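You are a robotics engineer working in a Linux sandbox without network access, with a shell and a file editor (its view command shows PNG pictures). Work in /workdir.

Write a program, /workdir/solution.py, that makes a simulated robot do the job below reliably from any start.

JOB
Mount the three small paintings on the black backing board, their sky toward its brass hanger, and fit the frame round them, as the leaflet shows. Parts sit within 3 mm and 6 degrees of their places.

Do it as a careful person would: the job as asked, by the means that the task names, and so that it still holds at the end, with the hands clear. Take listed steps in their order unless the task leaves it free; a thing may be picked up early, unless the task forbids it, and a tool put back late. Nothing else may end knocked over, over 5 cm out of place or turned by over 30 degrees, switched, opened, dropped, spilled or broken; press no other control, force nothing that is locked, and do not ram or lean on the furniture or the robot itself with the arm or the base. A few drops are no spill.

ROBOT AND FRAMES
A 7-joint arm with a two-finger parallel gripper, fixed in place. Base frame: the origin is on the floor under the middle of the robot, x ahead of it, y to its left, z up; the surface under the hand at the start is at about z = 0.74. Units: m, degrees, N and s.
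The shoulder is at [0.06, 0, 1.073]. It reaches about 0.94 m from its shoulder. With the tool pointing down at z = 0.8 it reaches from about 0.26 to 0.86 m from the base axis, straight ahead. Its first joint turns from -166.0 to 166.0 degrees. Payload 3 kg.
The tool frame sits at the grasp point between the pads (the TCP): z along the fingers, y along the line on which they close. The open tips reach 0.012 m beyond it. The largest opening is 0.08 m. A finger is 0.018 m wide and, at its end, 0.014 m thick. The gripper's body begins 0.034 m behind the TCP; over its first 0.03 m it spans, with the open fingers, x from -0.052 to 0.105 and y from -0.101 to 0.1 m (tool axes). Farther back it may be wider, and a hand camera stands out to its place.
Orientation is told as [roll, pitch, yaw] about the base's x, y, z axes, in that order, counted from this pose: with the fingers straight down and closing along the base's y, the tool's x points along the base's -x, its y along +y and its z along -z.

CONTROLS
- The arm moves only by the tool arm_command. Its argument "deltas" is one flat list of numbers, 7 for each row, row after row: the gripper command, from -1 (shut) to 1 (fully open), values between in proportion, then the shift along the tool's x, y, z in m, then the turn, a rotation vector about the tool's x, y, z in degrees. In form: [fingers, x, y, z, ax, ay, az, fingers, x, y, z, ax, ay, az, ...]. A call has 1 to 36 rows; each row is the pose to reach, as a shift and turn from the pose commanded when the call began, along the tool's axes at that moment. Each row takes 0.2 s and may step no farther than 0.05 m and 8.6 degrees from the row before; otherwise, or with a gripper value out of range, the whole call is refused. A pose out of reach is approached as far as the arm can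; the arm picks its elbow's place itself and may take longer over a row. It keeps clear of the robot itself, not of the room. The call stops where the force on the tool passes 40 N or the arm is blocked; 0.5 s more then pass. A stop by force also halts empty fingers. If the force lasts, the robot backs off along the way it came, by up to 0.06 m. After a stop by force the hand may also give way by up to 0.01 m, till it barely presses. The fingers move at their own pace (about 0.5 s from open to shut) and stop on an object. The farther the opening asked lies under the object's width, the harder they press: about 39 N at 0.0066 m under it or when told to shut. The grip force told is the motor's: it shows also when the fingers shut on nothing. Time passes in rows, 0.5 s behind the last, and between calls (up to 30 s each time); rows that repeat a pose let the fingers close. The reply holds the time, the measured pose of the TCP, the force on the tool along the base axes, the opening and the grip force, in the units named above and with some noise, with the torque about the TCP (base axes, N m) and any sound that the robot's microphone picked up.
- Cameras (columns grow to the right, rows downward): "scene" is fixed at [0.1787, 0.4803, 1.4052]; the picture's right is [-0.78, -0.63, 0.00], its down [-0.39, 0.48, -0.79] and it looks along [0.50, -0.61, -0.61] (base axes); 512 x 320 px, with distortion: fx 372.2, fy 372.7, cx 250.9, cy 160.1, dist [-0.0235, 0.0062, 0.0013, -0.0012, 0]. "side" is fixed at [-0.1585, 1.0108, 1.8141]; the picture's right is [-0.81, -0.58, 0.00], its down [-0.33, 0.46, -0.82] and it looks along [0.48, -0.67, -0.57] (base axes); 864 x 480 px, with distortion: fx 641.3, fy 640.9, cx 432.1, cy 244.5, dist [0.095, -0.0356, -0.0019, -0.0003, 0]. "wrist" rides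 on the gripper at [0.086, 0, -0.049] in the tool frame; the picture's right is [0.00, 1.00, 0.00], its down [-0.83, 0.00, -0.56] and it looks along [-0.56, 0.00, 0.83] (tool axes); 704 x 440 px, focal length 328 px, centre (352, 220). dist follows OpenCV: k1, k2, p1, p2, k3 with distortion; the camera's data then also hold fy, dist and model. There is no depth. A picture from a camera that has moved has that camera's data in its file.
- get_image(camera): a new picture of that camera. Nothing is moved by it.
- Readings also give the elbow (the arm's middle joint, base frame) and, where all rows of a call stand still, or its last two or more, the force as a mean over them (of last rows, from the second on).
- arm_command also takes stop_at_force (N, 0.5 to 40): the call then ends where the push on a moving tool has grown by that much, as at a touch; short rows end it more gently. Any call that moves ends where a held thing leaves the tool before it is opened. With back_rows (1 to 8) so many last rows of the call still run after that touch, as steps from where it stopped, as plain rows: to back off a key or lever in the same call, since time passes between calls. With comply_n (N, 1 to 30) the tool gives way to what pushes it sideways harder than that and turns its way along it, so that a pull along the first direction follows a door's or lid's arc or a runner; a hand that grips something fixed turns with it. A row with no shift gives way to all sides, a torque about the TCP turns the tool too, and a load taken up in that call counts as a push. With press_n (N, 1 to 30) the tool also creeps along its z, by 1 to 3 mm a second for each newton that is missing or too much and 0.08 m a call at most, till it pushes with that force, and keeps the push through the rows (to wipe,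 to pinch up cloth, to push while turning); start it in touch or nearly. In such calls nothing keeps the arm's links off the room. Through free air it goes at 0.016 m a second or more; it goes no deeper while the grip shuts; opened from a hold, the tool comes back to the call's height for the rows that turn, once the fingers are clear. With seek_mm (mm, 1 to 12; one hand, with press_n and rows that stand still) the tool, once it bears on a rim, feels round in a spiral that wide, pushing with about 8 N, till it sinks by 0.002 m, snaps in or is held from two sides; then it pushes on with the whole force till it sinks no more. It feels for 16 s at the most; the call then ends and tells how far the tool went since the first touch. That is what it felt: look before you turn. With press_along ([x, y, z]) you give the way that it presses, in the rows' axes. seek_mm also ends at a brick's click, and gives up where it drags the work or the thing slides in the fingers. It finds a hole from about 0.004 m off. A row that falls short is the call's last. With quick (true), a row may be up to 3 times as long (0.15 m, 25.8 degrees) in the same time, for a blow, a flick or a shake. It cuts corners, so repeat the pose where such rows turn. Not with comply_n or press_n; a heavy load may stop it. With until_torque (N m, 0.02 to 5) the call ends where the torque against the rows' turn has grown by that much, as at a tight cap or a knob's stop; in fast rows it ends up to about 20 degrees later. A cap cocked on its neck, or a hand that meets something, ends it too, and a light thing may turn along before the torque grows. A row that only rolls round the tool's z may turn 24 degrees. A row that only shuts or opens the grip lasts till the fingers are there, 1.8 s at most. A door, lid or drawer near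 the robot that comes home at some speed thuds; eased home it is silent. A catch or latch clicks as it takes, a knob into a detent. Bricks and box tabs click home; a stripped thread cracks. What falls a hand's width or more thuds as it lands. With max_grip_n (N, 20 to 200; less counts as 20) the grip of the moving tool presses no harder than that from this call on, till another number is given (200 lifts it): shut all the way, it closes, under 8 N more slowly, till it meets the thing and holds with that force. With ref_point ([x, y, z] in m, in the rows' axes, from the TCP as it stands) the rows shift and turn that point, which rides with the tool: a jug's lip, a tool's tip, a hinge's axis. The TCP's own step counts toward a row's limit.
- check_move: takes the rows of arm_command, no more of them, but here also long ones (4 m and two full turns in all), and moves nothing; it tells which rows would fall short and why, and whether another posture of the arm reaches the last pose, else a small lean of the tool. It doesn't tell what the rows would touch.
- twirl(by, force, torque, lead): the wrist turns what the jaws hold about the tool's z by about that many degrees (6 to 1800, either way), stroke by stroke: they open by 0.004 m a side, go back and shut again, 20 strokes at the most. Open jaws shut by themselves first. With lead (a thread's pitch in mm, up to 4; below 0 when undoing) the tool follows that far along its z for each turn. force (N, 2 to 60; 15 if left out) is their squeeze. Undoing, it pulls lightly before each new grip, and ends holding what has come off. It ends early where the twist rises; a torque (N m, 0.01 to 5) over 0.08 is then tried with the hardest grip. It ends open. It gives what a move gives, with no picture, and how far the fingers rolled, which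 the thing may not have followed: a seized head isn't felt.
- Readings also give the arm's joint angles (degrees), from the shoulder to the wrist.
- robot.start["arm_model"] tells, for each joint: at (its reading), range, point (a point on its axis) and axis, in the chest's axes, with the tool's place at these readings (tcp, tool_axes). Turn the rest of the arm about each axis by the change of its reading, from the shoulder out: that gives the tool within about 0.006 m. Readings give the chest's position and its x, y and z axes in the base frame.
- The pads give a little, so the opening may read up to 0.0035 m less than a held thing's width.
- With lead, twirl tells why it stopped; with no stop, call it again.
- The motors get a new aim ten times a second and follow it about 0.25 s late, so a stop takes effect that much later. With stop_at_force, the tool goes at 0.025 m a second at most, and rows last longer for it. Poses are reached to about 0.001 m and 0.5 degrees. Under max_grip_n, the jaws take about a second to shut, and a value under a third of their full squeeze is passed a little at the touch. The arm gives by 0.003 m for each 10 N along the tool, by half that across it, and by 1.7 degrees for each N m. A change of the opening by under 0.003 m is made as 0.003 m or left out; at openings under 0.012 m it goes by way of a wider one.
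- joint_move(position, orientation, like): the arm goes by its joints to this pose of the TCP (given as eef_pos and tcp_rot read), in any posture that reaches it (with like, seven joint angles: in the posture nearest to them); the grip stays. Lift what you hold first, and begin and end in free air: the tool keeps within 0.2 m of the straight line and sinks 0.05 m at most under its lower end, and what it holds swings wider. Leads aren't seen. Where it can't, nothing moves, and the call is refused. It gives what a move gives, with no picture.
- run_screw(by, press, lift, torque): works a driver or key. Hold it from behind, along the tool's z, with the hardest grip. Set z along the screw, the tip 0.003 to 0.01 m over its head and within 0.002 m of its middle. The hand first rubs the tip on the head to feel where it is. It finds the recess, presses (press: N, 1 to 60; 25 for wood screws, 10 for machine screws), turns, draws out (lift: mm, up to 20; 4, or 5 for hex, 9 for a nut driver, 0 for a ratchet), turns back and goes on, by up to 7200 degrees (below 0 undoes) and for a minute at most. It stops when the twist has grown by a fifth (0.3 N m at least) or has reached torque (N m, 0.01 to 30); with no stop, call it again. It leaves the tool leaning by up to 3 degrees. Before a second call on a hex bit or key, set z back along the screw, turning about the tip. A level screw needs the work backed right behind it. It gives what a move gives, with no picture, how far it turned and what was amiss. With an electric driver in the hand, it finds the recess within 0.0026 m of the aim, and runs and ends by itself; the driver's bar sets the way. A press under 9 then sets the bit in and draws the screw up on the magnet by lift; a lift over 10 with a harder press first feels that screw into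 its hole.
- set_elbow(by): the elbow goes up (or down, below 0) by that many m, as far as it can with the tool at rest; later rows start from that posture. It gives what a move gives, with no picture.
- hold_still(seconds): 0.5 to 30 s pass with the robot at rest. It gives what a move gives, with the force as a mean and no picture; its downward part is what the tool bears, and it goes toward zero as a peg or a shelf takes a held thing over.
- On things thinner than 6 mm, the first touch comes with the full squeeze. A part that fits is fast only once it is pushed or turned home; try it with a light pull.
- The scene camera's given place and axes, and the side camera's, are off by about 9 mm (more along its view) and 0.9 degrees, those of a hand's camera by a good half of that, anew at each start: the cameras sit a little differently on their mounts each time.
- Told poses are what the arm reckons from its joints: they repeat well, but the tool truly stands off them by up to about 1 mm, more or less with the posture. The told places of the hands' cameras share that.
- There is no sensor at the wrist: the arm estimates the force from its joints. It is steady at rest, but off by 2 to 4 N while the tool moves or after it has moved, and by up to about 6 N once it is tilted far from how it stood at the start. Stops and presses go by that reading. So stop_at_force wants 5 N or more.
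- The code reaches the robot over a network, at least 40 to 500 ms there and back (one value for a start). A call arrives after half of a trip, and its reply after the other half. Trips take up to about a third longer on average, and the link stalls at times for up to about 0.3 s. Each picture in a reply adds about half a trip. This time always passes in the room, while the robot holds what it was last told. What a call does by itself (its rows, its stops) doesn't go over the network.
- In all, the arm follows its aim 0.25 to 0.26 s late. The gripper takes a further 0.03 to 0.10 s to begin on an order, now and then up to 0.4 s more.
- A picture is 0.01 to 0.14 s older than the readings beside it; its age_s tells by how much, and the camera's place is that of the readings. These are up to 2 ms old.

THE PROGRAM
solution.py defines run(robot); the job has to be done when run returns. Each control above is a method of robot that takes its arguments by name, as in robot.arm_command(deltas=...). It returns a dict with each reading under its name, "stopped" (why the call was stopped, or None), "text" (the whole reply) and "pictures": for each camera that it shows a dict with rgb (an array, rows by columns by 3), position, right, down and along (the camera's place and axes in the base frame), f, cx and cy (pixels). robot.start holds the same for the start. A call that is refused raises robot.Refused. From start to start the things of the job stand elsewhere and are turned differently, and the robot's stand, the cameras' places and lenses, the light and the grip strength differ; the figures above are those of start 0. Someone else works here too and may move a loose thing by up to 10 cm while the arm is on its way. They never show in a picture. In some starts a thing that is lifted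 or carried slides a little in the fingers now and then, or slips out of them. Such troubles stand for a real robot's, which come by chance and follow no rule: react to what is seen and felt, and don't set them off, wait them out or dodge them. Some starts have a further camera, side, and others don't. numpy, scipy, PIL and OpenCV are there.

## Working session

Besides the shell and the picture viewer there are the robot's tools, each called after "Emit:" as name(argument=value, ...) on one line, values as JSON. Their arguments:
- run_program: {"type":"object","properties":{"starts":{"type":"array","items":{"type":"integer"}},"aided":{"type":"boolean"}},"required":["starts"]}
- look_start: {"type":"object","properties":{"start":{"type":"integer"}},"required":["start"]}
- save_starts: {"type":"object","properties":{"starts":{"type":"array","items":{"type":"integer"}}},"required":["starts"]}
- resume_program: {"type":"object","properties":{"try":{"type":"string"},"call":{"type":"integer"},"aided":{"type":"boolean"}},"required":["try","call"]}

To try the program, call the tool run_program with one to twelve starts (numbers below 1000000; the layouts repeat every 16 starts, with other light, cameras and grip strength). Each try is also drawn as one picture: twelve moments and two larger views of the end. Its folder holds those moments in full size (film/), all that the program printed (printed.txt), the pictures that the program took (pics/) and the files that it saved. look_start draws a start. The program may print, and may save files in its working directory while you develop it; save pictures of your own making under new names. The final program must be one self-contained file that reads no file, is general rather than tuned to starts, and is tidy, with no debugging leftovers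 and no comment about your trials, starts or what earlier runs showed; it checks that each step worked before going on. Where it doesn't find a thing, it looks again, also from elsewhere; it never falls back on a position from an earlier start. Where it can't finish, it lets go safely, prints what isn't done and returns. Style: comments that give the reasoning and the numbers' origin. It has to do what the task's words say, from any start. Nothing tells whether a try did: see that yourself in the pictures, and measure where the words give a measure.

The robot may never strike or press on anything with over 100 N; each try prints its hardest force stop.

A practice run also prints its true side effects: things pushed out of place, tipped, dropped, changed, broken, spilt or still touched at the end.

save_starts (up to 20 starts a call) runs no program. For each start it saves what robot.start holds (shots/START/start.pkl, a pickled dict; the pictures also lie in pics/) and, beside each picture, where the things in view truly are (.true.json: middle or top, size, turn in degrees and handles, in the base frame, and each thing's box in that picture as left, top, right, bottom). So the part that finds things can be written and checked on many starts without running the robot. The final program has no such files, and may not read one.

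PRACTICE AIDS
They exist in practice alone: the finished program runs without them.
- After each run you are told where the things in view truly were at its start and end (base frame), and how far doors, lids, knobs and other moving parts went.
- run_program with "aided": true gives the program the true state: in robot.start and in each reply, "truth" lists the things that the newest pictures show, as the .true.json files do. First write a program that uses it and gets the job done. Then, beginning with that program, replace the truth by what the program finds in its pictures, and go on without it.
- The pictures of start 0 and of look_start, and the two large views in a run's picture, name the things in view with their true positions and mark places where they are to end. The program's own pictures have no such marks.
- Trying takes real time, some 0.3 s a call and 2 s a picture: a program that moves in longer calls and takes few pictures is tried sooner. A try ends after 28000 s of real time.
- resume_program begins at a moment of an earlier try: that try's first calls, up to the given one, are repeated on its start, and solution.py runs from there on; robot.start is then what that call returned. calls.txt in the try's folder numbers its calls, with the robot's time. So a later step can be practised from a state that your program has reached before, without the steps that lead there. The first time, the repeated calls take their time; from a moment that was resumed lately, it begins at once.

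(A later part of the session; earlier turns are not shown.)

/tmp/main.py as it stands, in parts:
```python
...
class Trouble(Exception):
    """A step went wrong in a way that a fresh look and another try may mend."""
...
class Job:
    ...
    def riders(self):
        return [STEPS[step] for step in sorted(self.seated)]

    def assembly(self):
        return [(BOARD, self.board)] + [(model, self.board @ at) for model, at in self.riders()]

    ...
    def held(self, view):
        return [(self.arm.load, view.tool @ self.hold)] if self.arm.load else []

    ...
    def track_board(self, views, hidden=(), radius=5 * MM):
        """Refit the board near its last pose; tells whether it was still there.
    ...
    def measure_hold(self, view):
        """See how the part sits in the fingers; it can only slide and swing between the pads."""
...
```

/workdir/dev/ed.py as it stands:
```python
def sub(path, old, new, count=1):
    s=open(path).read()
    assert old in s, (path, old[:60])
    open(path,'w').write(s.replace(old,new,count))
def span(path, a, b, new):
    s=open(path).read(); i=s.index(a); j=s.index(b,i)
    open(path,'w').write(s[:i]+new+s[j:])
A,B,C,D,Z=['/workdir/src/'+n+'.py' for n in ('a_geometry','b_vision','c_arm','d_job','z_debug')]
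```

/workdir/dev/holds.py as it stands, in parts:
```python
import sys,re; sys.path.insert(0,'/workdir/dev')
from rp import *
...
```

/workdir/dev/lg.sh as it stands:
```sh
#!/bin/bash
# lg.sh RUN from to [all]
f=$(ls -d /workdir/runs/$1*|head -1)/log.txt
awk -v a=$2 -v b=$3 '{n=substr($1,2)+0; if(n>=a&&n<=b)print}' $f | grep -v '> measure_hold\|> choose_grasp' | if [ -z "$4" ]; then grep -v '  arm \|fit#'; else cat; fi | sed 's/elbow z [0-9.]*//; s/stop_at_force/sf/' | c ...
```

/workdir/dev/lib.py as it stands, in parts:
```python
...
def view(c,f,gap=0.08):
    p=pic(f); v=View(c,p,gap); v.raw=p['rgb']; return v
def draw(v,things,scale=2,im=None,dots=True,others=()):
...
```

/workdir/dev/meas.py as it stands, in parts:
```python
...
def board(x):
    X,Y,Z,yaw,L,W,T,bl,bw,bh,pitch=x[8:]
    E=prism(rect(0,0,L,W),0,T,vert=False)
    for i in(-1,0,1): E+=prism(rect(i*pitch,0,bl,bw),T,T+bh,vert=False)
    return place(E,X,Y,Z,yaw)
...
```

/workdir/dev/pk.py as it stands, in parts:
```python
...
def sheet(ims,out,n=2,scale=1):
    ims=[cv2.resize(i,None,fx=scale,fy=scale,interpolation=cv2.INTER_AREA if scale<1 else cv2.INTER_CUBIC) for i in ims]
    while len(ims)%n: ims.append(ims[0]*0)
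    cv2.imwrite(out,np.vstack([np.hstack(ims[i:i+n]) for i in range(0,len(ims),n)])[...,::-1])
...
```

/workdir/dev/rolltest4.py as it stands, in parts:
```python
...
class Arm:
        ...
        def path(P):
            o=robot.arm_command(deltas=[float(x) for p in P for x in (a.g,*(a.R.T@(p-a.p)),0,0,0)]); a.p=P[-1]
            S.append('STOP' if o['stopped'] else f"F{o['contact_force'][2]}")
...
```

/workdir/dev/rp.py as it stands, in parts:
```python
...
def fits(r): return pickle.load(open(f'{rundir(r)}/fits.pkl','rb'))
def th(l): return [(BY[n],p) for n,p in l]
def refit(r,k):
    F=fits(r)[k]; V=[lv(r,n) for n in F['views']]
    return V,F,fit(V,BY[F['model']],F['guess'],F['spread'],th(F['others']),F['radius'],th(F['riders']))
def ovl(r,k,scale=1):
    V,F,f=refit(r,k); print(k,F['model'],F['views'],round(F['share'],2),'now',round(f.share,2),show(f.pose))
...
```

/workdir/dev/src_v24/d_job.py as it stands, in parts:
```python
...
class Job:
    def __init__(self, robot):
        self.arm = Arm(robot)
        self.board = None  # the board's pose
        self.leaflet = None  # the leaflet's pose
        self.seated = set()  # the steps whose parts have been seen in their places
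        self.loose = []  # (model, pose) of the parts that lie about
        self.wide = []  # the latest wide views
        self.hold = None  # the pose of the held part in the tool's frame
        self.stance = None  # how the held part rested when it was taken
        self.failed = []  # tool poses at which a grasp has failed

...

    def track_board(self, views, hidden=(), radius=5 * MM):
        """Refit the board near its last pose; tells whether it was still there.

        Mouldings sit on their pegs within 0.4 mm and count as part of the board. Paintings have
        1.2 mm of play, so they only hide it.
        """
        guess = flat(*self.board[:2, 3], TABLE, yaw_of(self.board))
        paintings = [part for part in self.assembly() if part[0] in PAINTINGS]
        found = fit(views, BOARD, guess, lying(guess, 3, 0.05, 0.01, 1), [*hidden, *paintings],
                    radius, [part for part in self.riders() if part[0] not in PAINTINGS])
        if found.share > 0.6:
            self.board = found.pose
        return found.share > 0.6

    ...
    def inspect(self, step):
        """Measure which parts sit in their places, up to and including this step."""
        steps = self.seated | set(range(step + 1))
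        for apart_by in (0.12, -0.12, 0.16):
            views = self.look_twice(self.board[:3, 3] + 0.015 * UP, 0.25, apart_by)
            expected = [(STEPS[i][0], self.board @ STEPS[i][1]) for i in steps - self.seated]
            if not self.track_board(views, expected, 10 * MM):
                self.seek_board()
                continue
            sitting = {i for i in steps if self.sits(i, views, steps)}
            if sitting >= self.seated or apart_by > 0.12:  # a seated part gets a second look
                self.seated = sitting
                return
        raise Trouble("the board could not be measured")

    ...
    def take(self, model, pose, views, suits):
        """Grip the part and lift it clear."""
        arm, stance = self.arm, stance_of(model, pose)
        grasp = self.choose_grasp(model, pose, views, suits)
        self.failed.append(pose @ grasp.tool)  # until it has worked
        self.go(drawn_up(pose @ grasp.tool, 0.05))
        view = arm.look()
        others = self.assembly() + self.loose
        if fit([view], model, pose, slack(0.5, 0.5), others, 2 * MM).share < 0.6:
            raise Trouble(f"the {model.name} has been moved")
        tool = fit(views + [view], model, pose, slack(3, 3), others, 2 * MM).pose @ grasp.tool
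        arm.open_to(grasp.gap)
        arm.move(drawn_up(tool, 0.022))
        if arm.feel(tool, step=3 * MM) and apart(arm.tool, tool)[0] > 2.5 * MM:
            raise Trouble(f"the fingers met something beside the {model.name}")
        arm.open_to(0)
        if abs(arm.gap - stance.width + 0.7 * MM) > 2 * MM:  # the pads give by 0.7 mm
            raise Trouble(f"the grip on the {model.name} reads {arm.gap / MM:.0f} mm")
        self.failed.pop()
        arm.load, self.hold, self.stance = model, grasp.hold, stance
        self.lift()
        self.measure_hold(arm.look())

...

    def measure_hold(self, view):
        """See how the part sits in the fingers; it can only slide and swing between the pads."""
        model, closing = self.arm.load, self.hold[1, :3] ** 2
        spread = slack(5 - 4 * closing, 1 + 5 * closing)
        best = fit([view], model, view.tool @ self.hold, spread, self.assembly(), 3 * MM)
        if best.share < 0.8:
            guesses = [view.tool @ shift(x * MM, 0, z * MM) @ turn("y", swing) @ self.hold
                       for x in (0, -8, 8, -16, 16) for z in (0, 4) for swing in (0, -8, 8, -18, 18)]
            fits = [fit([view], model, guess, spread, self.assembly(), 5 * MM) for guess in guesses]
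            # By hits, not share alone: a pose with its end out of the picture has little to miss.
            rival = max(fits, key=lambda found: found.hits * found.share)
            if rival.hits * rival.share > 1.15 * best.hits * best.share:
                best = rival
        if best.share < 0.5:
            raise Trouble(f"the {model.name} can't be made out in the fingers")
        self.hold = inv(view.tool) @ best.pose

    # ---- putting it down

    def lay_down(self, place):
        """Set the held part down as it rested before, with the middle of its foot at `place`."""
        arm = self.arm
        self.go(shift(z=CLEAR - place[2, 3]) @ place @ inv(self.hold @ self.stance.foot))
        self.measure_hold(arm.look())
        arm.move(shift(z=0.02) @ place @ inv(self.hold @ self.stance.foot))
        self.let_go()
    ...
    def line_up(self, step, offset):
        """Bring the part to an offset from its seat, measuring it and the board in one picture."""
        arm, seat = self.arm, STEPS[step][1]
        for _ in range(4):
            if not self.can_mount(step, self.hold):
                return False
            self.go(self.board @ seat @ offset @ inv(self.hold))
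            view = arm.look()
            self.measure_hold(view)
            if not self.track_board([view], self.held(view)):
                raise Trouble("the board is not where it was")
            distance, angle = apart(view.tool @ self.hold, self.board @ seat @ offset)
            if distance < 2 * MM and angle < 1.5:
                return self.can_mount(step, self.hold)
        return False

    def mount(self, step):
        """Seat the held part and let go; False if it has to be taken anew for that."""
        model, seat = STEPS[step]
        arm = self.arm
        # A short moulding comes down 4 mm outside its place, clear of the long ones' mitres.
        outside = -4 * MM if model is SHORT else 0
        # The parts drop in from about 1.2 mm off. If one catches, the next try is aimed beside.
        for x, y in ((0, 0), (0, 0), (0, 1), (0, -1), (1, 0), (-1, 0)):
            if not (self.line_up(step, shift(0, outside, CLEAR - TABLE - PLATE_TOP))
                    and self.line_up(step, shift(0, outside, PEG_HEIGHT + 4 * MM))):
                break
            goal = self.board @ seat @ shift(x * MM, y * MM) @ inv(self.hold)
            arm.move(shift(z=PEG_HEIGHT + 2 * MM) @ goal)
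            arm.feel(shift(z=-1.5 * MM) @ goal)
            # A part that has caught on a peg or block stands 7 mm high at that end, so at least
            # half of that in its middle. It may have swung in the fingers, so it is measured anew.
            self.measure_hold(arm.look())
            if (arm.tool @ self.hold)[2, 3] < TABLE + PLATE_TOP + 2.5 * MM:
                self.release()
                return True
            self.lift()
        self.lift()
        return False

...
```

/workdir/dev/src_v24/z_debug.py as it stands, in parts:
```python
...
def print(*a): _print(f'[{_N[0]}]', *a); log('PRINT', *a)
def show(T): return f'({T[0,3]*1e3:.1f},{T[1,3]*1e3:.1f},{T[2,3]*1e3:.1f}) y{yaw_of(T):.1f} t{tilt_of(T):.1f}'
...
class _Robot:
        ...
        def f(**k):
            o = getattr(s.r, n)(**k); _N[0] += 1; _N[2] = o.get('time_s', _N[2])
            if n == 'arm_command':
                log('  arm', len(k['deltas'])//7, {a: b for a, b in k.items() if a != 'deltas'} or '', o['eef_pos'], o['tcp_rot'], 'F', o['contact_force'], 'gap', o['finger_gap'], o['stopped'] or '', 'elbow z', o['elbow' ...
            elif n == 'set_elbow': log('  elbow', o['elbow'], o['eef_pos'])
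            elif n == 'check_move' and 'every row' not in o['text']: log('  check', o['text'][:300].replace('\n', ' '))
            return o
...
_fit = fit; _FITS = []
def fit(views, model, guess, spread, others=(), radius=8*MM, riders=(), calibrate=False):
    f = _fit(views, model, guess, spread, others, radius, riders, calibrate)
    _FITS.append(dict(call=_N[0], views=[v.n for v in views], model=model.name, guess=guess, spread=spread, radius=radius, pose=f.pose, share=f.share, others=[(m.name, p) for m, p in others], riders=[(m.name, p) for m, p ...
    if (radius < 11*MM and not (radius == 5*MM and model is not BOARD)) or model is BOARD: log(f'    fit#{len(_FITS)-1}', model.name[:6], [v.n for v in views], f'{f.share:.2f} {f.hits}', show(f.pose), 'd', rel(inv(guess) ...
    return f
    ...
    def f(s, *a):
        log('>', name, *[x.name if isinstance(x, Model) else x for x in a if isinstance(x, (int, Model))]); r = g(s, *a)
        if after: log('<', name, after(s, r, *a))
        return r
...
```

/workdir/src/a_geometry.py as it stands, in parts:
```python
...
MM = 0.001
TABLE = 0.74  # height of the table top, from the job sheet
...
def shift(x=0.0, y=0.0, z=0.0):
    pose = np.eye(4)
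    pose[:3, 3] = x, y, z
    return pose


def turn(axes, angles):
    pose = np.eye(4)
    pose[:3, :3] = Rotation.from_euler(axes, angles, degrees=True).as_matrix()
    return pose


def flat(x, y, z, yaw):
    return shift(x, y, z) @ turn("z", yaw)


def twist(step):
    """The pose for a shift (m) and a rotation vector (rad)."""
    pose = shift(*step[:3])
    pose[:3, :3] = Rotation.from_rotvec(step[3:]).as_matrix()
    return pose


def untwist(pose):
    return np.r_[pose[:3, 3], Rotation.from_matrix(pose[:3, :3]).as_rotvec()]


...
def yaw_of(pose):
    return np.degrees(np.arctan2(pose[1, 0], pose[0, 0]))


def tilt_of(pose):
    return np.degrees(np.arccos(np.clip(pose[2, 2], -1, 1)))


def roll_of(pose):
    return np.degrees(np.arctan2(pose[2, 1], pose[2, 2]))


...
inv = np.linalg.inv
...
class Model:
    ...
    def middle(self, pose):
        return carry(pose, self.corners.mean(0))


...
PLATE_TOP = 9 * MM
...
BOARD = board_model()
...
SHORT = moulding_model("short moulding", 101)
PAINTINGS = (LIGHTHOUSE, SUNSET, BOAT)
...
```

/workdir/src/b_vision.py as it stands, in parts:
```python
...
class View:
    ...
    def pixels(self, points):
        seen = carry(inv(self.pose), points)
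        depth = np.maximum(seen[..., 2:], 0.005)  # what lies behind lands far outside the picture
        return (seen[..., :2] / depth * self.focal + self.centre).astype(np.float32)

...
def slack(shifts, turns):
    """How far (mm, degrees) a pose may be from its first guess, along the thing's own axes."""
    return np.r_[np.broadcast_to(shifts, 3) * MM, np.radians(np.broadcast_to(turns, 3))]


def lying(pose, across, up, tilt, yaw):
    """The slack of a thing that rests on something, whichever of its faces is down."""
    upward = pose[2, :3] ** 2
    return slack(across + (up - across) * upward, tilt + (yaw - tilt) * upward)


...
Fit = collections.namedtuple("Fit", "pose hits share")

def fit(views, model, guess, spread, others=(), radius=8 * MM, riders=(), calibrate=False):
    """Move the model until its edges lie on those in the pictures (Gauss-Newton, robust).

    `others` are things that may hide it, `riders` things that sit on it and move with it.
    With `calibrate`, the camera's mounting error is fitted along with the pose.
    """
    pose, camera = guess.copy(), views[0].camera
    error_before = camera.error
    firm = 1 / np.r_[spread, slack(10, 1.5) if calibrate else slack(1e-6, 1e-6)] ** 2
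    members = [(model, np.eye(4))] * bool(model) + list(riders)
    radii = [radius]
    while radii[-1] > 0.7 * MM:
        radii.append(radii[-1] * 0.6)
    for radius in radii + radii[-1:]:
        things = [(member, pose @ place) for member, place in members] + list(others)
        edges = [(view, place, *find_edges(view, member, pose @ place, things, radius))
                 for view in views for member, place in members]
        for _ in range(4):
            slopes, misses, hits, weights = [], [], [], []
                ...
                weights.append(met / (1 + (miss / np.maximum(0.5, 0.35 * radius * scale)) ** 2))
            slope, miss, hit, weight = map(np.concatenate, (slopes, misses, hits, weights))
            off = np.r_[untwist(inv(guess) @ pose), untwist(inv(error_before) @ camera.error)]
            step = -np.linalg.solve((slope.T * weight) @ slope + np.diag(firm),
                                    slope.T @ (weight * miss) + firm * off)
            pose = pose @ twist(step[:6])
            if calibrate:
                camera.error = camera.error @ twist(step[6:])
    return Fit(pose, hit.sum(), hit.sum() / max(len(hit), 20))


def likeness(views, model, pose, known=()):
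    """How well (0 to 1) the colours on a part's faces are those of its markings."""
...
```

```bash
cd /workdir && ls -t dev/*.py | head -30; awk '{m[$3]=m[$3]" "$7; s[$3]+=$7; n[$3]++} END{for(k in n) print k, n[k], s[k]/n[k]}' /tmp/h.txt | head; for f in dev/t_*.py dev/test*.py; do echo "## $f"; head -30 $f; done 2>/dev/null | head -120
```

```text
dev/holds.py
dev/seated.py
dev/ed.py
dev/rp.py
dev/rolltest4.py
dev/rolltest3.py
dev/rolltest2.py
dev/t_cal.py
dev/lib.py
dev/t_dims.py
dev/t_close.py
dev/t_survey.py
dev/rolltest.py
dev/pk.py
dev/collect.py
dev/meas.py
dev/mont.py
dev/base0.py
 2 0
light 35 0.94
short 54 1.18333
long 73 1.95068
saili 71 1.06056
sunse 28 0.921429
## dev/t_cal.py
from lib import *
E={}
for s in STARTS:
    d=json.load(open(f'runs/006_start{s}/data.json')); B=[t for t in d['truth'] if t['name']=='backing board'][0]
    c=newcam(s); v=view(c,f'runs/006_start{s}/first.pkl'); t0=time.time()
    (sc,T),=search([v],BOARD.pattern,(.35,.9,-.5,.5),TABLE)
    V=[v]+[view(c,f'runs/006_start{s}/cal{y}.pkl') for y in (-90,0,90,170)]
    f0=fit([v],BOARD,T,lying(T,20,.02,.01,10),radius=12*MM); T=f0.pose
    for r in (20,4): T=fit(V,BOARD,T,lying(T,20,.02,.01,5),radius=r*MM,calibrate=True).pose
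    e=untwist(c.error); E[s]=c.error
    print(s,round(sc,2),round(f0.share,2),show(T@shift(0,.011,0)),B['centre'],np.round(e[:3]*1e3,1),np.round(np.degrees(e[3:]),2),[round(float(fit([w],BOARD,T,slack(.01,.01),(),MM).share),2) for w in V], np.round(untwist(inv(CAL[s])@c.error)[:3]*1e3,1))
if len(sys.argv)>1: pickle.dump(E,open('dev/cal.pkl','wb'))
## dev/t_close.py
from lib import *
ims=[]
for s in STARTS:
    c=calcam(s); tp=true_parts(s); o=f'{s} '
    for i in range(7):
        v=view(c,f'runs/006_start{s}/part{i}.pkl')
        m,T,t=min(tp,key=lambda q:np.linalg.norm(q[1][:2,3]-v.tool[:2,3])+.3*abs(np.sin(np.radians(yaw_of(q[1])-yaw_of(v.tool)))))
        known=[(mm,TT) for mm,TT,_ in tp if TT is not T and mm is not m and mm is not SHORT]
        x,y=T[:2,3]; F=find_parts([v],m,(x-.1,x+.1,y-.1,y+.1),known)
        if not F: o+=f' | {m.name[:5]} NONE'; ims.append(v.raw); continue
        f=F[0]; up=shift(z=m.height/2); e=(inv(T@up)@f.pose@up)
        o+=f' | {m.name[:5]} {f.share:.2f} {e[0,3]*1e3:.1f},{e[1,3]*1e3:.1f},{e[2,3]*1e3:.1f} y{yaw_of(e):.0f} t{tilt_of(f.pose):.0f}/{t}'
        if f.share<.8 or np.linalg.norm(e[:3,3])>.004: ims.append(draw(v,[(m,f.pose)],1))
    print(o)
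sheet(ims[:12],'/tmp/a.png',3,.9)
## dev/t_dims.py
from lib import *
from scipy.optimize import least_squares
def dims(name,make,x0,sets,names):
    # sets: list of (views, pose); joint refit of sizes
    x=np.array(x0,float)
    for it in range(3):
        m=make(*x); rows=[];r=[]; n=len(x); N=len(sets)
        D=[(make(*(x+1e-6*np.eye(n)[k])).points-m.points)/1e-6 for k in range(n)]
        for k,(V,T,sp) in enumerate(sets):
            T=fit(V,m,T,sp,(),2*MM).pose
            for v in V:
                P,px,nn,met=find_edges(v,m,T,(),.6*MM,True)
                if not len(P): continue
                idx=np.array([np.argmin(np.linalg.norm(m.points-p,axis=1)) for p in P]); f=lambda Q,T=T:((v.pixels(carry(T,Q)).astype(float)-px)*nn).sum(1)
                e=f(P); J=np.zeros((len(P),n+6*N))
                for j in range(n): J[:,j]=f(P+D[j][idx])-e
                for j in range(6): J[:,n+6*k+j]=f(P,T@twist(np.eye(6)[j]*(1e-3 if j<3 else 1e-2)))-e
                w=np.sqrt(met/(1+(e/.4)**2)); rows.append(J*w[:,None]); r.append(e*w)
            pr=np.zeros((6,n+6*N)); pr[:,n+6*k:n+6*k+6]=np.diag(np.r_[[1e-3]*3,[1e-2]*3]/sp); rows.append(pr); r.append(np.zeros(6))
        J=np.vstack(rows); H=J.T@J+np.eye(J.shape[1])*1e-3; x-=np.linalg.solve(H,J.T@np.concatenate(r))[:n]
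    print(name,' '.join(f'{a}={b:.2f}({c:.2f})' for a,b,c in zip(names.split(),x,np.sqrt(np.diag(np.linalg.inv(H)))*.4)))
def mb(L,W,T,bl,bw,bz,p):
    return Model('b',[Solid(box(0,0,L,W),.2,T,'black','black')]+[Solid(box(k*p,0,bl,bw),8.5,bz,'wood',None) for k in(-1,0,1)],[],creases=False)
def mp(L,W,z0): return Model('p',[Solid(box(0,0,L,W),z0,16,'paint','grey')],[])
def mm(o,i,w,z0,g):
    b=Solid([(-o,-w/2),(o,-w/2),(i,w/2),(-i,w/2)],z0,26,'wood','wood'); return Model('m',[b],[],b.edges+[(np.array([-28,g,26])*MM,np.array([28,g,26])*MM,UP,'gilt',-UP,'wood')])
if __name__=='__main__':
    c=newcam(17); c.balance(pic('runs/003_start0/b0.pkl')); print(c.table)
    V=[view(c,f'runs/003_start0/b{i}.pkl') for i in range(10)]
    T=fit(V,BOARD,flat(.6,-.13,.74,-90),slack(20,.02,.01,5),radius=15*MM,calibrate=True); print(show(T.pose),T.share,untwist(c.error)); pickle.dump(c.error,open('dev/cal0.pkl','wb'))
## dev/t_survey.py
from lib import *
ims=[]
for s in STARTS:
    c=calcam(s); V=[view(c,f'runs/006_start{s}/{n}.pkl') for n in('survey-1','survey1')]; tp=true_parts(s); t0=time.time()
    (sc,T),=search(V,BOARD.pattern,(.35,.9,-.5,.5),TABLE); known=[(BOARD,fit(V,BOARD,T,slack(20,.02,.01,10)).pose)]
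    for m in (*PAINTINGS,LONG,SHORT):
        F=find_parts(V,m,(.25,.95,-.75,.75),known)
        o=''
        for f in F:
            d,a,t=min((*apart(f.pose,T),t) for mm,T,t in tp if mm is m)
            o+=f' [{f.share:.2f} d{d*1e3:.1f} a{a:.0f} tilt {tilt_of(f.pose):.0f}/{t}]'
        print(s,m.name[:6],o); known+=[(m,f.pose) for f in F]
    print(round(time.time()-t0,1))
    if s in(17,23,31): ims+=[draw(v,known,1) for v in V]
sheet(ims,'/tmp/a.png',3,.9)
## dev/test*.py
```

```bash
cd /workdir && cat > /tmp/e.py <<'E'
import sys; sys.path.insert(0,'/workdir/dev')
from ed import *
span(B,"def fit(views","    radii = [radius]",'''def fit(views, model, guess, spread, others=(), radius=8 * MM, riders=(), pivot=shift(),
        calibrate=False):
    """Move the model until its edges lie on those in the pictures (Gauss-Newton, robust).

    `others` are things that may hide it, `riders` things that sit on it and move with it.
    `spread` is the slack of `pivot`, a pose in the model's frame. With `calibrate`, the camera's
    mounting error is fitted along with the pose.
    """
    pose = guess = guess @ pivot
    camera = views[0].camera
    error_before = camera.error
    firm = 1 / np.r_[spread, slack(10, 1.5) if calibrate else slack(1e-6, 1e-6)] ** 2
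    members = [(member, inv(pivot) @ place) for member, place in [(model, shift()), *riders]]
''')
sub(B,"    return Fit(pose, hit.sum()","    return Fit(pose @ inv(pivot), hit.sum()")
span(D,"    def measure_hold","    # ---- putting it down",'''    def measure_hold(self, view):
        """See how the part sits in the fingers; it can only slide and swing between the pads."""
        model, pads = self.arm.load, shift(z=7 * MM)  # the middle of where the pads touch it
        hold = twist(untwist(self.hold @ inv(self.grasp.hold)) * (1, 0, 1, 0, 1, 0)) @ self.grasp.hold

        def fit_from(guess, radius):
            return fit([view], model, guess, slack((4, 1, 1.5), (0.4, 6, 0.4)), self.assembly(),
                       radius, pivot=inv(hold) @ pads)

        def merit(found):  # not the share alone: with its end out of view a part has little to miss
            return found.hits * found.share ** 2

        best = fit_from(view.tool @ hold, 3 * MM)
        if best.share < 0.88:
            slides = itertools.product((0, -4, 4, -10, 10, -17, 17), (0, 4), (0, -5, 5, -11, 11, -18, 18))
            rival = max((fit_from(view.tool @ shift(x * MM, 0, z * MM) @ turn("y", swing) @ hold, 5 * MM)
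                         for x, z, swing in slides), key=merit)
            if merit(rival) > 1.2 * merit(best):
                best = rival
        best = fit_from(best.pose, 2 * MM)
        if best.share < 0.55:
            raise Trouble(f"the {model.name} can't be made out in the fingers")
        self.hold = inv(view.tool) @ best.pose

''')
sub(D,"        self.hold = None  # the pose of the held part in the tool's frame\n","        self.grasp = None  # how the held part was taken\n        self.hold = None  # its pose in the tool's frame, as last measured\n")
sub(D,"        self.stance = None  # how the held part rested when it was taken","        self.stance = None  # how it rested when it was taken")
sub(D,"        arm.load, self.hold, self.stance = model, grasp.hold, stance","        arm.load, self.grasp, self.hold, self.stance = model, grasp, grasp.hold, stance")
span(D,"    def track_board","        if found.share > 0.6:\n            self.board = found.pose",'''    def track_board(self, views, hidden, radius, yaw_slack):
        """Refit the board near its last pose; tells whether it was still there.

        Mouldings sit on their pegs within 0.4 mm and count as part of the board. Paintings have
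        1.2 mm of play, so they only hide it. The height is left as free as the arm is unsure of
        its own: else edges that are seen at a slant would draw the board aside.
        """
        guess = flat(*self.board[:2, 3], TABLE, yaw_of(self.board))
        paintings = [part for part in self.assembly() if part[0] in PAINTINGS]
        found = fit(views, BOARD, guess, lying(guess, 3, 1, 0.01, yaw_slack), [*hidden, *paintings],
                    radius, [part for part in self.riders() if part[0] not in PAINTINGS])
''')
sub(D,"self.track_board(views, expected, 10 * MM)","self.track_board(views, expected, 10 * MM, 1)")
sub(D,"            if not self.track_board([view], self.held(view)):","            # This picture shows one end of the board only, which tells little of its yaw.\n            if not self.track_board([view], self.held(view), 5 * MM, 0.1):")
sub(D,"""            if (arm.tool @ self.hold)[2, 3] < TABLE + PLATE_TOP + 2.5 * MM:
""","""            error = inv(self.board @ seat) @ arm.tool @ self.hold
            if abs(error[2, 3]) < 2.5 * MM and tilt_of(error) < 5:
""")
sub(Z,"riders=(), calibrate=False):\n    f = _fit(views, model, guess, spread, others, radius, riders, calibrate)","riders=(), pivot=shift(), calibrate=False):\n    f = _fit(views, model, guess, spread, others, radius, riders, pivot, calibrate)")
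sub(Z,"radius=radius, pose=f.pose","radius=radius, pivot=pivot, pose=f.pose")
sub('/workdir/dev/rp.py',"th(F['riders']))\ndef","th(F['riders']),F.get('pivot',np.eye(4)))\ndef")
E
python /tmp/e.py; export PYTHONPATH=dev; (python dev/t_survey.py > /tmp/s.txt 2>&1 & (python dev/t_cal.py; python dev/t_close.py) > /tmp/c.txt 2>&1; wait); cut -c1-230 /tmp/c.txt; awk '{printf "%s | ", $0} /^[0-9.]+$/{print ""}' /tmp/s.txt | sed 's/tilt //g' | cut -c1-330
```

```text
Traceback (most recent call last):
  File "/workdir/dev/t_cal.py", line 1, in <module>
    from lib import *
  File "/workdir/dev/lib.py", line 1, in <module>
    import sys,glob,pickle,json,time,types,numpy as np,cv2
ModuleNotFoundError: No module named 'cv2'
Traceback (most recent call last):
  File "/workdir/dev/t_close.py", line 1, in <module>
    from lib import *
  File "/workdir/dev/lib.py", line 1, in <module>
    import sys,glob,pickle,json,time,types,numpy as np,cv2
ModuleNotFoundError: No module named 'cv2'
Traceback (most recent call last): |   File "/workdir/dev/t_survey.py", line 1, in <module> |     from lib import * |   File "/workdir/dev/lib.py", line 1, in <module> |     import sys,glob,pickle,json,time,types,numpy as np,cv2 | ModuleNotFoundError: No module named 'cv2' | 
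```

```bash
cd /workdir && export PYTHONPATH=$PYTHONPATH:dev; (python dev/t_survey.py > /tmp/s.txt 2>&1 & (sleep 2; python dev/t_cal.py; python dev/t_close.py) > /tmp/c.txt 2>&1; wait); cut -c1-260 /tmp/c.txt | sed 's/np.float64//g'; awk '{printf "%s|", $0} /^[0-9.]+$/{print ""}' /tmp/s.txt | sed -E 's/tilt //g; s/\|[0-9]+ /|/g; s/ +/ /g' | cut -c1-260
```

```text
17 0.99 0.98 (600.8,-144.7,740.0) yaw -89.6 tilt 0.0 [0.601, -0.144, 0.749] [-2.9  1.8 -5.1] [ 0.36  0.22 -0.6 ] [0.99, 0.97, 0.97, 0.95, 0.95] [-0.1  0.3  0.1]
19 0.99 0.96 (709.5,-80.2,740.0) yaw -90.1 tilt 0.0 [0.71, -0.08, 0.749] [-7.9  1.5  6.8] [-0.11  0.05  0.03] [0.97, 0.97, 0.91, 0.92, 0.97] [-0.1  0.   0.1]
21 0.99 0.97 (709.9,-181.0,740.0) yaw -90.0 tilt 0.0 [0.71, -0.18, 0.749] [-4.4  1.4  1.8] [0.02 0.14 0.38] [0.97, 0.96, 0.93, 0.95, 0.97] [-0.   0.   0.1]
22 0.99 0.89 (660.4,-129.7,740.0) yaw -90.0 tilt 0.0 [0.66, -0.13, 0.749] [ 1.3 -2.   4.8] [-0.14  0.27  0.19] [0.95, 0.65, 0.98, 0.95, 0.97] [ 0.  -0.1  0. ]
23 0.99 0.94 (610.6,169.9,740.0) yaw -90.2 tilt 0.0 [0.61, 0.17, 0.749] [-4.   1.5  2.4] [-0.12 -0.21 -0.05] [0.96, 0.93, 0.94, 0.94, 0.92] [0.1 0.2 0.1]
24 0.99 0.83 (709.3,-179.9,740.0) yaw -89.8 tilt 0.0 [0.71, -0.18, 0.749] [ 0.6 -6.   1.1] [ 0.06  0.51 -0.48] [0.91, 0.94, 0.95, 0.96, 0.97] [-0.   0.2  0.1]
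25 0.99 0.77 (600.0,-31.4,740.0) yaw 86.9 tilt 0.0 [0.6, -0.031, 0.749] [-0.3 -1.2  7.8] [-0.05  0.27 -0.  ] [0.98, 0.95, 0.98, 0.95, 0.92] [-0.   0.1  0.1]
26 0.99 0.96 (610.3,171.2,740.0) yaw -90.2 tilt 0.0 [0.61, 0.17, 0.749] [-2.1  4.8 -1.8] [-0.18 -0.25  0.18] [0.96, 0.99, 0.96, 0.9, 0.9] [0.1 0.3 0.1]
29 0.99 0.9 (600.5,158.6,740.0) yaw -92.9 tilt 0.0 [0.601, 0.157, 0.749] [-2.8 -1.2  7.2] [-0.39  0.1   0.58] [0.98, 0.98, 0.96, 0.95, 0.99] [0.1 0.1 0. ]
31 0.99 0.84 (610.3,-78.4,740.0) yaw -89.5 tilt 0.0 [0.61, -0.08, 0.749] [ 1.9 -6.2  8.4] [-0.33 -0.36 -0.55] [0.96, 0.94, 1.0, 0.94, 0.97] [-0.1  0.3  0.1]
17  | short 0.97 -0.7,-0.5,-0.0 y0 t1/0 | light 1.00 0.6,-0.2,0.2 y-0 t0/0 | long  0.91 6.4,-0.1,1.4 y0 t0/0 | long  0.90 0.1,0.0,1.0 y1 t1/0 | short 1.00 0.2,-0.4,-0.9 y0 t6/6 | sunse 0.95 0.9,-0.4,0.1 y0 t0/0 | saili 0.97 0.5,0.2,-0.0 y0 t0/0
19  | light 1.00 -1.3,0.3,0.5 y0 t0/0 | short 0.88 -1.0,-0.3,-0.3 y-0 t1/0 | long  0.95 4.7,-0.3,1.5 y-0 t1/0 | long  0.93 3.0,-0.6,1.8 y-0 t1/0 | short 0.99 0.6,-0.1,0.1 y-0 t0/0 | sunse 0.91 1.3,-0.7,0.6 y-0 t1/0 | saili 0.98 -0.4,0.3,0.3 y-0 t0/0
21  | long  0.79 -92.5,-0.7,0.4 y-0 t0/0 | light 0.95 -1.1,0.0,0.3 y-0 t0/0 | long  0.90 6.5,-1.1,1.5 y-0 t1/0 | long  0.90 4.0,-1.2,2.0 y0 t2/0 | saili 0.98 -0.4,1.0,0.4 y-0 t0/0 | sunse 0.91 1.3,0.2,0.5 y0 t1/0 | short 0.96 0.3,1.5,-0.3 y-0 t0/0
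22  | light 0.97 -0.5,0.1,0.3 y-1 t7/7 | short 0.89 1.0,1.4,1.0 y0 t0/0 | long  0.91 7.9,0.1,1.9 y-0 t1/0 | long  0.91 2.6,0.1,2.2 y-0 t2/0 | sunse 0.95 -0.5,0.7,0.8 y-0 t0/0 | saili 0.98 0.6,-0.5,0.9 y-0 t0/0 | short 0.99 1.4,0.2,0.0 y-0 t1/0
23  | light 1.00 -0.2,0.1,0.1 y0 t0/0 | short 0.93 0.4,-0.4,-0.3 y-0 t0/0 | long  0.93 9.1,-1.0,0.9 y-0 t3/0 | long  0.88 7.4,-1.1,1.3 y-1 t3/0 | saili 0.98 -0.5,-0.4,0.1 y-1 t0/0 | sunse 0.92 1.1,0.1,0.7 y-1 t1/0 | short 0.92 0.1,-1.4,0.1 y-0 t10/9
24  | light 1.00 -1.2,0.2,0.2 y0 t1/0 | long  0.94 -1.2,0.2,0.1 y0 t0/0 | long  0.88 3.2,0.4,1.7 y0 t1/0 | long  0.92 3.4,-0.2,2.4 y0 t3/0 | short 1.00 0.3,0.6,-0.2 y-0 t9/9 | sunse 0.92 0.9,-0.6,0.6 y0 t1/0 | saili 0.97 0.6,0.3,0.2 y0 t0/0
25  | light 1.00 -0.0,-0.2,0.3 y-0 t0/0 | short 0.82 -0.2,-0.2,-0.0 y0 t1/0 | long  0.89 7.3,-0.1,0.5 y-0 t0/0 | long  0.93 3.1,-0.3,1.6 y-0 t1/0 | sunse 0.95 -0.1,0.4,0.2 y-0 t0/0 | saili 0.98 -0.4,-0.6,0.0 y-0 t0/0 | short 0.93 -0.0,-0.4,-0.3 y-0 t0/0
26  | short 0.90 -0.4,0.3,-0.6 y-0 t1/0 | light 0.98 0.2,-0.3,0.4 y-0 t0/0 | long  0.98 -0.2,0.4,0.8 y0 t1/0 | long  0.93 -3.3,0.5,1.2 y0 t1/0 | short 0.93 -0.8,0.6,-0.2 y0 t2/0 | sunse 0.92 -0.3,0.0,0.9 y-1 t1/0 | saili 0.97 0.1,0.8,0.1 y0 t1/0
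29  | short 0.94 -0.6,1.3,0.0 y-0 t0/0 | light 1.00 0.8,-1.1,-0.1 y-0 t0/0 | long  0.91 3.8,1.3,1.5 y-0 t0/0 | long  0.88 2.3,-1.2,0.9 y-1 t3/2 | saili 0.94 1.6,-0.0,-0.0 y-1 t1/0 | short 0.97 -1.2,-0.5,-0.0 y-0 t0/0 | sunse 0.94 0.6,-1.0,1.0 y-1 t2/0
31  | short 1.00 -1.1,-1.4,-0.2 y180 t90/90 | light 1.00 0.7,1.2,-0.4 y-0 t0/0 | long  0.86 -0.2,3.2,3.2 y0 t9/0 | long  0.94 -0.2,1.9,1.4 y1 t1/0 | saili 0.98 0.9,-0.3,0.0 y1 t0/0 | sunse 0.94 -0.2,-0.0,0.3 y1 t0/0 | short 1.00 0.4,-0.4,-0.3 y1 t0/0
Traceback (most recent call last):| File "/workdir/dev/t_survey.py", line 5, in <module>| (sc,T),=search(V,BOARD.pattern,(.35,.9,-.5,.5),TABLE); known=[(BOARD,fit(V,BOARD,T,slack(20,.02,.01,10)).pose)]| ~~~~~^^^^^^^^^^^^^^^|TypeError: slack() takes 2 positiona
```

```bash
cd /workdir && export PYTHONPATH=$PYTHONPATH:dev; sed -i 's/slack(20,.02,.01,10)/lying(T,20,.02,.01,10)/' dev/t_survey.py; python dev/t_survey.py > /tmp/s.txt 2>&1; awk '{printf "%s|", $0} /^[0-9.]+$/{print ""}' /tmp/s.txt | sed -E 's/tilt //g; s/\|[0-9]+ /|/g; s/ +/ /g' | cut -c1-260
```

```text
17 lighth [0.98 d0.9 a1 1/0]|sunset [0.95 d2.4 a1 1/0]|sailin [0.98 d1.3 a1 1/0]|long m [0.96 d0.6 a2 2/0] [0.94 d0.2 a0 0/0]|short [0.98 d3.3 a3 3/6] [0.89 d0.9 a2 2/0]|4.4|
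19 lighth [1.00 d3.0 a5 5/0]|sunset [0.94 d3.4 a1 1/0]|sailin [0.97 d2.3 a1 1/0]|long m [0.93 d2.2 a2 2/0] [0.92 d1.8 a2 2/0]|short [1.00 d1.1 a2 2/0] [0.99 d1.3 a1 1/0]|3.9|
21 lighth [0.98 d9.6 a6 6/0]|sunset [0.91 d2.8 a2 1/0]|sailin [0.98 d2.4 a3 3/0]|long m [0.87 d0.6 a3 3/0] [0.74 d11.0 a2 2/0]|short [0.92 d3.0 a1 1/0] [0.79 d2.0 a2 2/0]|3.8|
22 lighth [0.98 d2.3 a7 7/7]|sunset [0.95 d3.2 a2 2/0]|sailin [0.91 d4.1 a1 1/0]|long m [0.81 d2.7 a4 4/0] [0.81 d8.1 a6 6/0]|short [1.00 d2.8 a2 2/0] [0.94 d0.7 a1 1/0]|3.8|
23 lighth [0.86 d3.3 a2 2/0]|sunset [0.89 d1.7 a2 2/0]|sailin [0.89 d4.5 a2 1/0]|long m [0.93 d3.6 a1 1/0] [0.70 d16.0 a2 2/0]|short [0.88 d2.7 a2 2/0] [0.85 d4.0 a8 8/9]|4.7|
24 lighth [0.93 d4.0 a3 3/0]|sunset [0.95 d3.7 a2 2/0]|sailin [0.98 d2.1 a1 1/0]|long m [0.91 d5.7 a2 2/0] [0.83 d2.2 a2 2/0]|short [0.96 d2.6 a6 6/9] [0.72 d1.2 a2 2/0]|4.1|
25 lighth [0.95 d4.2 a2 2/0]|sunset [0.88 d4.5 a3 3/0]|sailin [0.92 d1.1 a1 1/0]|long m [0.86 d2.1 a2 2/0] [0.85 d1.4 a1 1/0]|short [1.00 d5.1 a1 1/0] [0.82 d3.7 a2 2/0]|4.5|
26 lighth [0.95 d4.1 a4 4/0]|sunset [0.91 d1.7 a2 2/0]|sailin [0.91 d10.0 a3 3/0]|long m [0.92 d6.7 a1 0/0] [0.89 d9.8 a5 5/0]|short [1.00 d1.4 a2 2/0] [0.76 d3.6 a1 1/0]|4.1|
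29 lighth [0.93 d3.9 a3 3/0]|sunset [0.94 d3.6 a1 1/0]|sailin [0.98 d2.6 a2 2/0]|long m [0.99 d2.7 a2 2/2] [0.86 d5.1 a8 8/0]|short [1.00 d2.2 a1 1/0] [0.97 d1.5 a1 1/0]|4.2|
31 lighth [0.98 d1.5 a2 2/0]|sunset [0.94 d3.5 a2 1/0]|sailin [0.97 d1.5 a1 1/0]|long m [0.95 d7.0 a6 6/0] [0.91 d2.8 a4 4/0]|short [0.90 d23.2 a91 91/90] [0.72 d17.4 a7 7/0]|4.1|
```

```bash
cd /workdir; grep -n 'PRINT' runs/024_start37/log.txt | cut -c1-120 | head -30; W=260 dev/lg.sh 024_start37 330 420 | head -50
```

```text
168:[96 t181] PRINT Setback: the sailing boat painting slipped out of the fingers.
231:[147 t272] PRINT Setback: the grip on the sailing boat painting reads 0 mm.
273:[169 t312] PRINT Setback: the fingers met something beside the sailing boat painting.
317:[191 t352] PRINT Setback: the fingers met something beside the sailing boat painting.
451:[266 t482] PRINT Setback: the long moulding has been moved.
600:[348 t625] PRINT Setback: the short moulding slipped out of the fingers.
665:[379 t684] PRINT Setback: the short moulding is out of reach.
741:[421 t741] PRINT Setback: the short moulding is out of reach.
808:[453 t801] PRINT Setback: the short moulding is out of reach.
875:[483 t859] PRINT Setback: the short moulding is out of reach.
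942:[515 t916] PRINT Setback: the short moulding is out of reach.
1007:[545 t975] PRINT Setback: the short moulding is out of reach.
1083:[587 t1030] PRINT Setback: the short moulding is out of reach.
1148:[617 t1089] PRINT Setback: the short moulding is out of reach.
1213:[647 t1146] PRINT Setback: the short moulding is out of reach.
1277:[677 t1202] PRINT Setback: the short moulding is out of reach.
1340:[707 t1259] PRINT Setback: the short moulding is out of reach.
1403:[734 t1332] PRINT Setback: the short moulding has been moved.
1469:[763 t1391] PRINT Setback: the short moulding is out of reach.
1533:[793 t1448] PRINT Setback: the short moulding is out of reach.
1536:[795 t1460] PRINT Not done: the short moulding is not in its place.
1537:[795 t1460] PRINT time 1460 cpu 211
[331 t592] < inspect [0, 1, 2, 3, 4, 5] board (700.1,-181.1,740.0) y-89.9 t0.0
[331 t592] > do_step 6
[332 t594] > examine short moulding
[336 t600] < examine (788.7,-505.8,745.5) y0.1 t0.4 roll -0
[336 t600] > take short moulding
[337 t600]   check would fall short: row 22, 23, 24, 25, 26, 27, 28, 29, 30, 31, 32 (row 22: joint 7 at its end (1 is at the shoulder); short by 0.008 m and 0.0 degrees; another posture of the arm reaches the last pose)
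[338 t600] < choose_grasp cost 12.8 [-10.3   0.   24.5] [-62.4   9.9 150.7] gap 0.0395
[348 t625] PRINT Setback: the short moulding slipped out of the fingers.
[349 t627] > inspect 6
[354 t639] < inspect [0, 1, 2, 3, 4, 5] board (700.2,-180.9,740.0) y-89.8 t0.0
[354 t639] > do_step 6
[354 t639] > survey short moulding
[358 t648] < survey short (767.7,-509.0,757.9) y168.5 t88.7
[359 t656] > examine short moulding
[363 t664] < examine (780.9,-511.7,756.1) y-11.0 t89.6 roll 90
[363 t664] > stand_up short moulding
[367 t675] > free_edges short moulding
[367 t675] < free_edges ['(588.5,-460.0,740.0) y-90.1 t0.0', '(588.5,-480.0,740.0) y-90.1 t0.0', '(588.6,-440.0,740.0) y-90.1 t0.0', 29]
[367 t675] > examine short moulding
[371 t684] < examine (781.0,-511.8,755.8) y-11.1 t89.4 roll 89
[371 t684] > take short moulding
[372 t684]   check would fall short: row 16, 17, 18, 19, 20, 21, 22, 23, 24, 25, 26, 27, 28, 29, 30, 31, 32 (row 16: joint 7 at its end (1 is at the shoulder); short by 0.001 m and 4.0 degrees; another posture of the arm reaches the last pose)
[373 t684]   check would fall short: row 16, 17, 18, 19, 20, 21, 22, 23, 24, 25, 26, 27, 28, 29, 30, 31, 32 (row 16: joint 7 at its end (1 is at the shoulder); short by 0.0 m and 4.0 degrees; another posture of the arm reaches the last pose)
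[374 t684]   check would fall short: row 16, 17, 18, 19, 20, 21, 22, 23, 24, 25, 26, 27, 28, 29, 30, 31, 32 (row 16: joint 7 at its end (1 is at the shoulder); short by 0.001 m and 4.0 degrees; another posture of the arm reaches the last pose)
[375 t684]   check would fall short: row 16, 17, 18, 19, 20, 21, 22, 23, 24, 25, 26, 27, 28, 29, 30, 31, 32 (row 16: joint 7 at its end (1 is at the shoulder); short by 0.0 m and 4.0 degrees; another posture of the arm reaches the last pose)
[376 t684]   check would fall short: row 23, 24, 25, 26, 27, 28, 29, 30, 31, 32 (row 23: joint 7 at its end (1 is at the shoulder); short by 0.006 m and 0.0 degrees; another posture of the arm reaches the last pose)
[377 t684]   check would fall short: row 23, 24, 25, 26, 27, 28, 29, 30, 31, 32 (row 23: joint 7 at its end (1 is at the shoulder); short by 0.006 m and 0.0 degrees; another posture of the arm reaches the last pose)
[378 t684]   check would fall short: row 23, 24, 25, 26, 27, 28, 29, 30, 31, 32 (row 23: joint 7 at its end (1 is at the shoulder); short by 0.006 m and 0.0 degrees; another posture of the arm reaches the last pose)
[379 t684]   check would fall short: row 23, 24, 25, 26, 27, 28, 29, 30, 31, 32 (row 23: joint 7 at its end (1 is at the shoulder); short by 0.006 m and 0.0 degrees; another posture of the arm reaches the last pose)
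[379 t684] PRINT Setback: the short moulding is out of reach.
[380 t691] > inspect 6
[384 t696] < inspect [0, 1, 2, 3, 4, 5] board (699.9,-181.0,740.0) y-89.8 t0.0
[384 t696] > do_step 6
[384 t696] > survey short moulding
[388 t706] < survey short (779.7,-510.6,759.2) y-11.1 t89.8
[389 t712] > examine short moulding
[393 t720] < examine (764.8,-508.4,756.6) y167.1 t88.1 roll -88
[393 t720] > stand_up short moulding
[397 t732] > free_edges short moulding
[397 t732] < free_edges ['(588.4,-460.1,740.0) y-90.1 t0.0', '(588.4,-480.1,740.0) y-90.1 t0.0', '(588.4,-440.1,740.0) y-90.1 t0.0', 28]
[397 t732] > examine short moulding
[401 t741] < examine (764.2,-508.5,756.0) y167.8 t88.4 roll -88
[401 t741] > take short moulding
[402 t741]   check would fall short: row 10, 11, 12, 13, 14, 15, 16, 17, 18, 19, 20, 21, 22, 23, 24 (row 10: joint 7 at its end (1 is at the shoulder); short by 0.009 m and 0.0 degrees; another posture of the arm reaches the last pose)
[403 t741]   check would fall short: row 10, 11, 12, 13, 14, 15, 16, 17, 18, 19, 20, 21, 22, 23, 24 (row 10: joint 7 at its end (1 is at the shoulder); short by 0.011 m and 0.0 degrees; another posture of the arm reaches the last pose)
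[404 t741]   check would fall short: row 11, 12, 13, 14, 15, 16, 17, 18, 19, 20, 21, 22, 23, 24 (row 11: joint 7 at its end (1 is at the shoulder); short by 0.015 m and 0.0 degrees; another posture of the arm reaches the last pose)
[405 t741]   check would fall short: row 11, 12, 13, 14, 15, 16, 17, 18, 19, 20, 21, 22, 23, 24 (row 11: joint 7 at its end (1 is at the shoulder); short by 0.015 m and 0.0 degrees; another posture of the arm reaches the last pose)
[406 t741]   check would fall short: row 20, 21, 22, 23, 24, 25, 26, 27, 28, 29, 30, 31, 32 (row 20: joint 7 at its end (1 is at the shoulder); short by 0.005 m and 0.0 degrees; another posture of the arm reaches the last pose)
[407 t741]   check would fall short: row 20, 21, 22, 23, 24, 25, 26, 27, 28, 29, 30, 31, 32 (row 20: joint 7 at its end (1 is at the shoulder); short by 0.004 m and 0.0 degrees; another posture of the arm reaches the last pose)
[408 t741]   check would fall short: row 10, 11, 12, 13, 14, 15, 16, 17, 18, 19, 20, 21, 22, 23, 24 (row 10: joint 7 at its end (1 is at the shoulder); short by 0.009 m and 0.0 degrees; another posture of the arm reaches the last pose)
```

```bash
cd /workdir && W=150 dev/lg.sh 024_start37 338 348 all; grep -n 'fit#.*short' runs/024_start37/log.txt | awk -F'[][]' '$2+0>=363 && $2+0<=401' | cut -c1-130 | head; python - <<'E'
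import sys; sys.path.insert(0,'/workdir/dev')
from rp import *
r='024_start37'; F=fits(r)
ks=[[k for k,f in enumerate(F) if f['call']==c and f['model']=='short moulding' and f['radius']<.005][0] for c in (371,401)]
ims=[]
for k in ks:
    V,f,g=refit(r,k); print(k,show(g.pose),roll_of(g.pose),g.share,likeness(V,SHORT,g.pose))
    for v in V:
        im=draw(v,[(SHORT,g.pose)],3); c=(v.pixels(SHORT.middle(g.pose)[None])[0]*3).astype(int); ims.append(im[max(c[1]-250,0):max(c[1]-250,0)+500,c[0]-250:c[0]+250])
sheet(ims,'/tmp/a.png',4,.9)
E
```

```text
[338 t600] < choose_grasp cost 12.8 [-10.3   0.   24.5] [-62.4   9.9 150.7] gap 0.0395
[339 t605]   arm 5  [0.7096, -0.3995, 0.8837] [-0.1, -12.2, -31.7] F [1.4, 0.0, -0.3] gap 0.0796   
[340 t610]   arm 21  [0.7192, -0.4356, 0.8513] [-0.2, 16.5, 65.2] F [-0.7, -0.6, 0.9] gap 0.0796   
[341 t615]   arm 21  [0.7291, -0.4719, 0.8196] [-0.3, 45.1, 161.8] F [-2.3, 1.5, 2.3] gap 0.0796   
[342 t616]   arm 4  [0.7779, -0.5056, 0.8195] [0.0, 45.3, 162.2] F [-1.4, -1.0, 1.0] gap 0.0796   
[343 t616]     fit#548 short  [343] 0.96 49 (788.7,-505.4,745.7) y-0.1 t0.5 d [-0.1  0.4  0.2] [-0.2  0.  -0.2]
[343 t616]     fit#549 short  [334, 336, 343] 0.91 210 (788.4,-505.6,746.1) y0.0 t0.6 d [-0.3  0.2  0.6] [-0.5  0.2 -0.1]
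[344 t618]   arm 2  [0.778, -0.5055, 0.8197] [0.0, 45.4, 162.1] F [-1.5, -1.1, 0.9] gap 0.0396   
[345 t620]   arm 3  [0.7783, -0.5047, 0.7923] [0.6, 45.1, 162.6] F [2.1, 1.9, 3.8] gap 0.0396   
[346 t622]   arm 8 {'sf': 8} [0.7784, -0.5049, 0.7704] [0.6, 45.1, 162.6] F [1.4, 0.4, 0.2] gap 0.0396   
[347 t624]   arm 2  [0.7784, -0.505, 0.7706] [0.6, 45.1, 162.6] F [0.7, 1.0, 0.2] gap 0.02   
[348 t625]   arm 5  [0.7783, -0.5045, 0.8139] [0.6, 45.1, 162.5] F [-1.3, 0.1, 0.3] gap 0.0 stopped in row 5: the held thing left the tool; the comman
[348 t625] PRINT Setback: the short moulding slipped out of the fingers.
635:[363 t664]     fit#644 short  [361, 363] 0.93 126 (780.9,-511.7,756.1) y-11.0 t89.6 d [ 0. -0.  0.] [-0. -0.  0.]
636:[363 t664]     fit#653 short  [361, 363] 0.32 54 (872.1,-403.1,764.8) y-86.2 t169.0 d [ 0.7 -1.1 -0.6] [-7.3 -1.2 -2.3]
637:[363 t664]     fit#662 short  [361, 363] 0.41 57 (859.3,-515.6,754.7) y-92.2 t102.8 d [ 1.5 -2.3  2.7] [-9.7  0.2 -0. ]
638:[363 t664]     fit#671 short  [361, 363] 0.43 57 (856.7,-422.2,758.0) y-88.9 t105.8 d [ 0.8 -1.2 -0.7] [-2.5 -2.3  1. ]
639:[363 t664]     fit#680 short  [361, 363] 0.44 61 (858.5,-495.1,755.6) y-93.7 t103.8 d [1.5 0.9 5.1] [-3.7  1.6 -0.3]
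649:[371 t684]     fit#691 short  [369, 371] 0.94 128 (781.0,-511.8,755.8) y-11.1 t89.4 d [ 0. -0.  0.] [-0. -0. -0.]
650:[371 t684]     fit#700 short  [369, 371] 0.32 53 (873.3,-401.3,762.8) y-89.5 t175.5 d [-0.3 -1.8  1.1] [-0.7  0.1  0.2]
651:[371 t684]     fit#709 short  [369, 371] 0.30 56 (874.2,-513.9,762.3) y-98.0 t171.1 d [ 0.5 -6.3  2.9] [-5.3  2.4  3.9]
652:[371 t684]     fit#718 short  [369, 371] 0.29 53 (874.3,-416.8,762.0) y-93.1 t175.0 d [-0.9 -4.2  2.5] [-1.   1.3  2.4]
653:[371 t684]     fit#727 short  [369, 371] 0.31 57 (871.6,-468.1,764.8) y-98.3 t167.8 d [-2.5 -5.   1.6] [-8.1  2.1  4. ]
691 (781.0,-511.8,755.8) yaw -11.1 tilt 89.3 89.31463158857774 0.9411764705882353 1.0
876 (764.5,-508.8,755.6) yaw 167.8 tilt 88.1 -88.14113258451806 0.7079646017699115 0.9999609898637842
```

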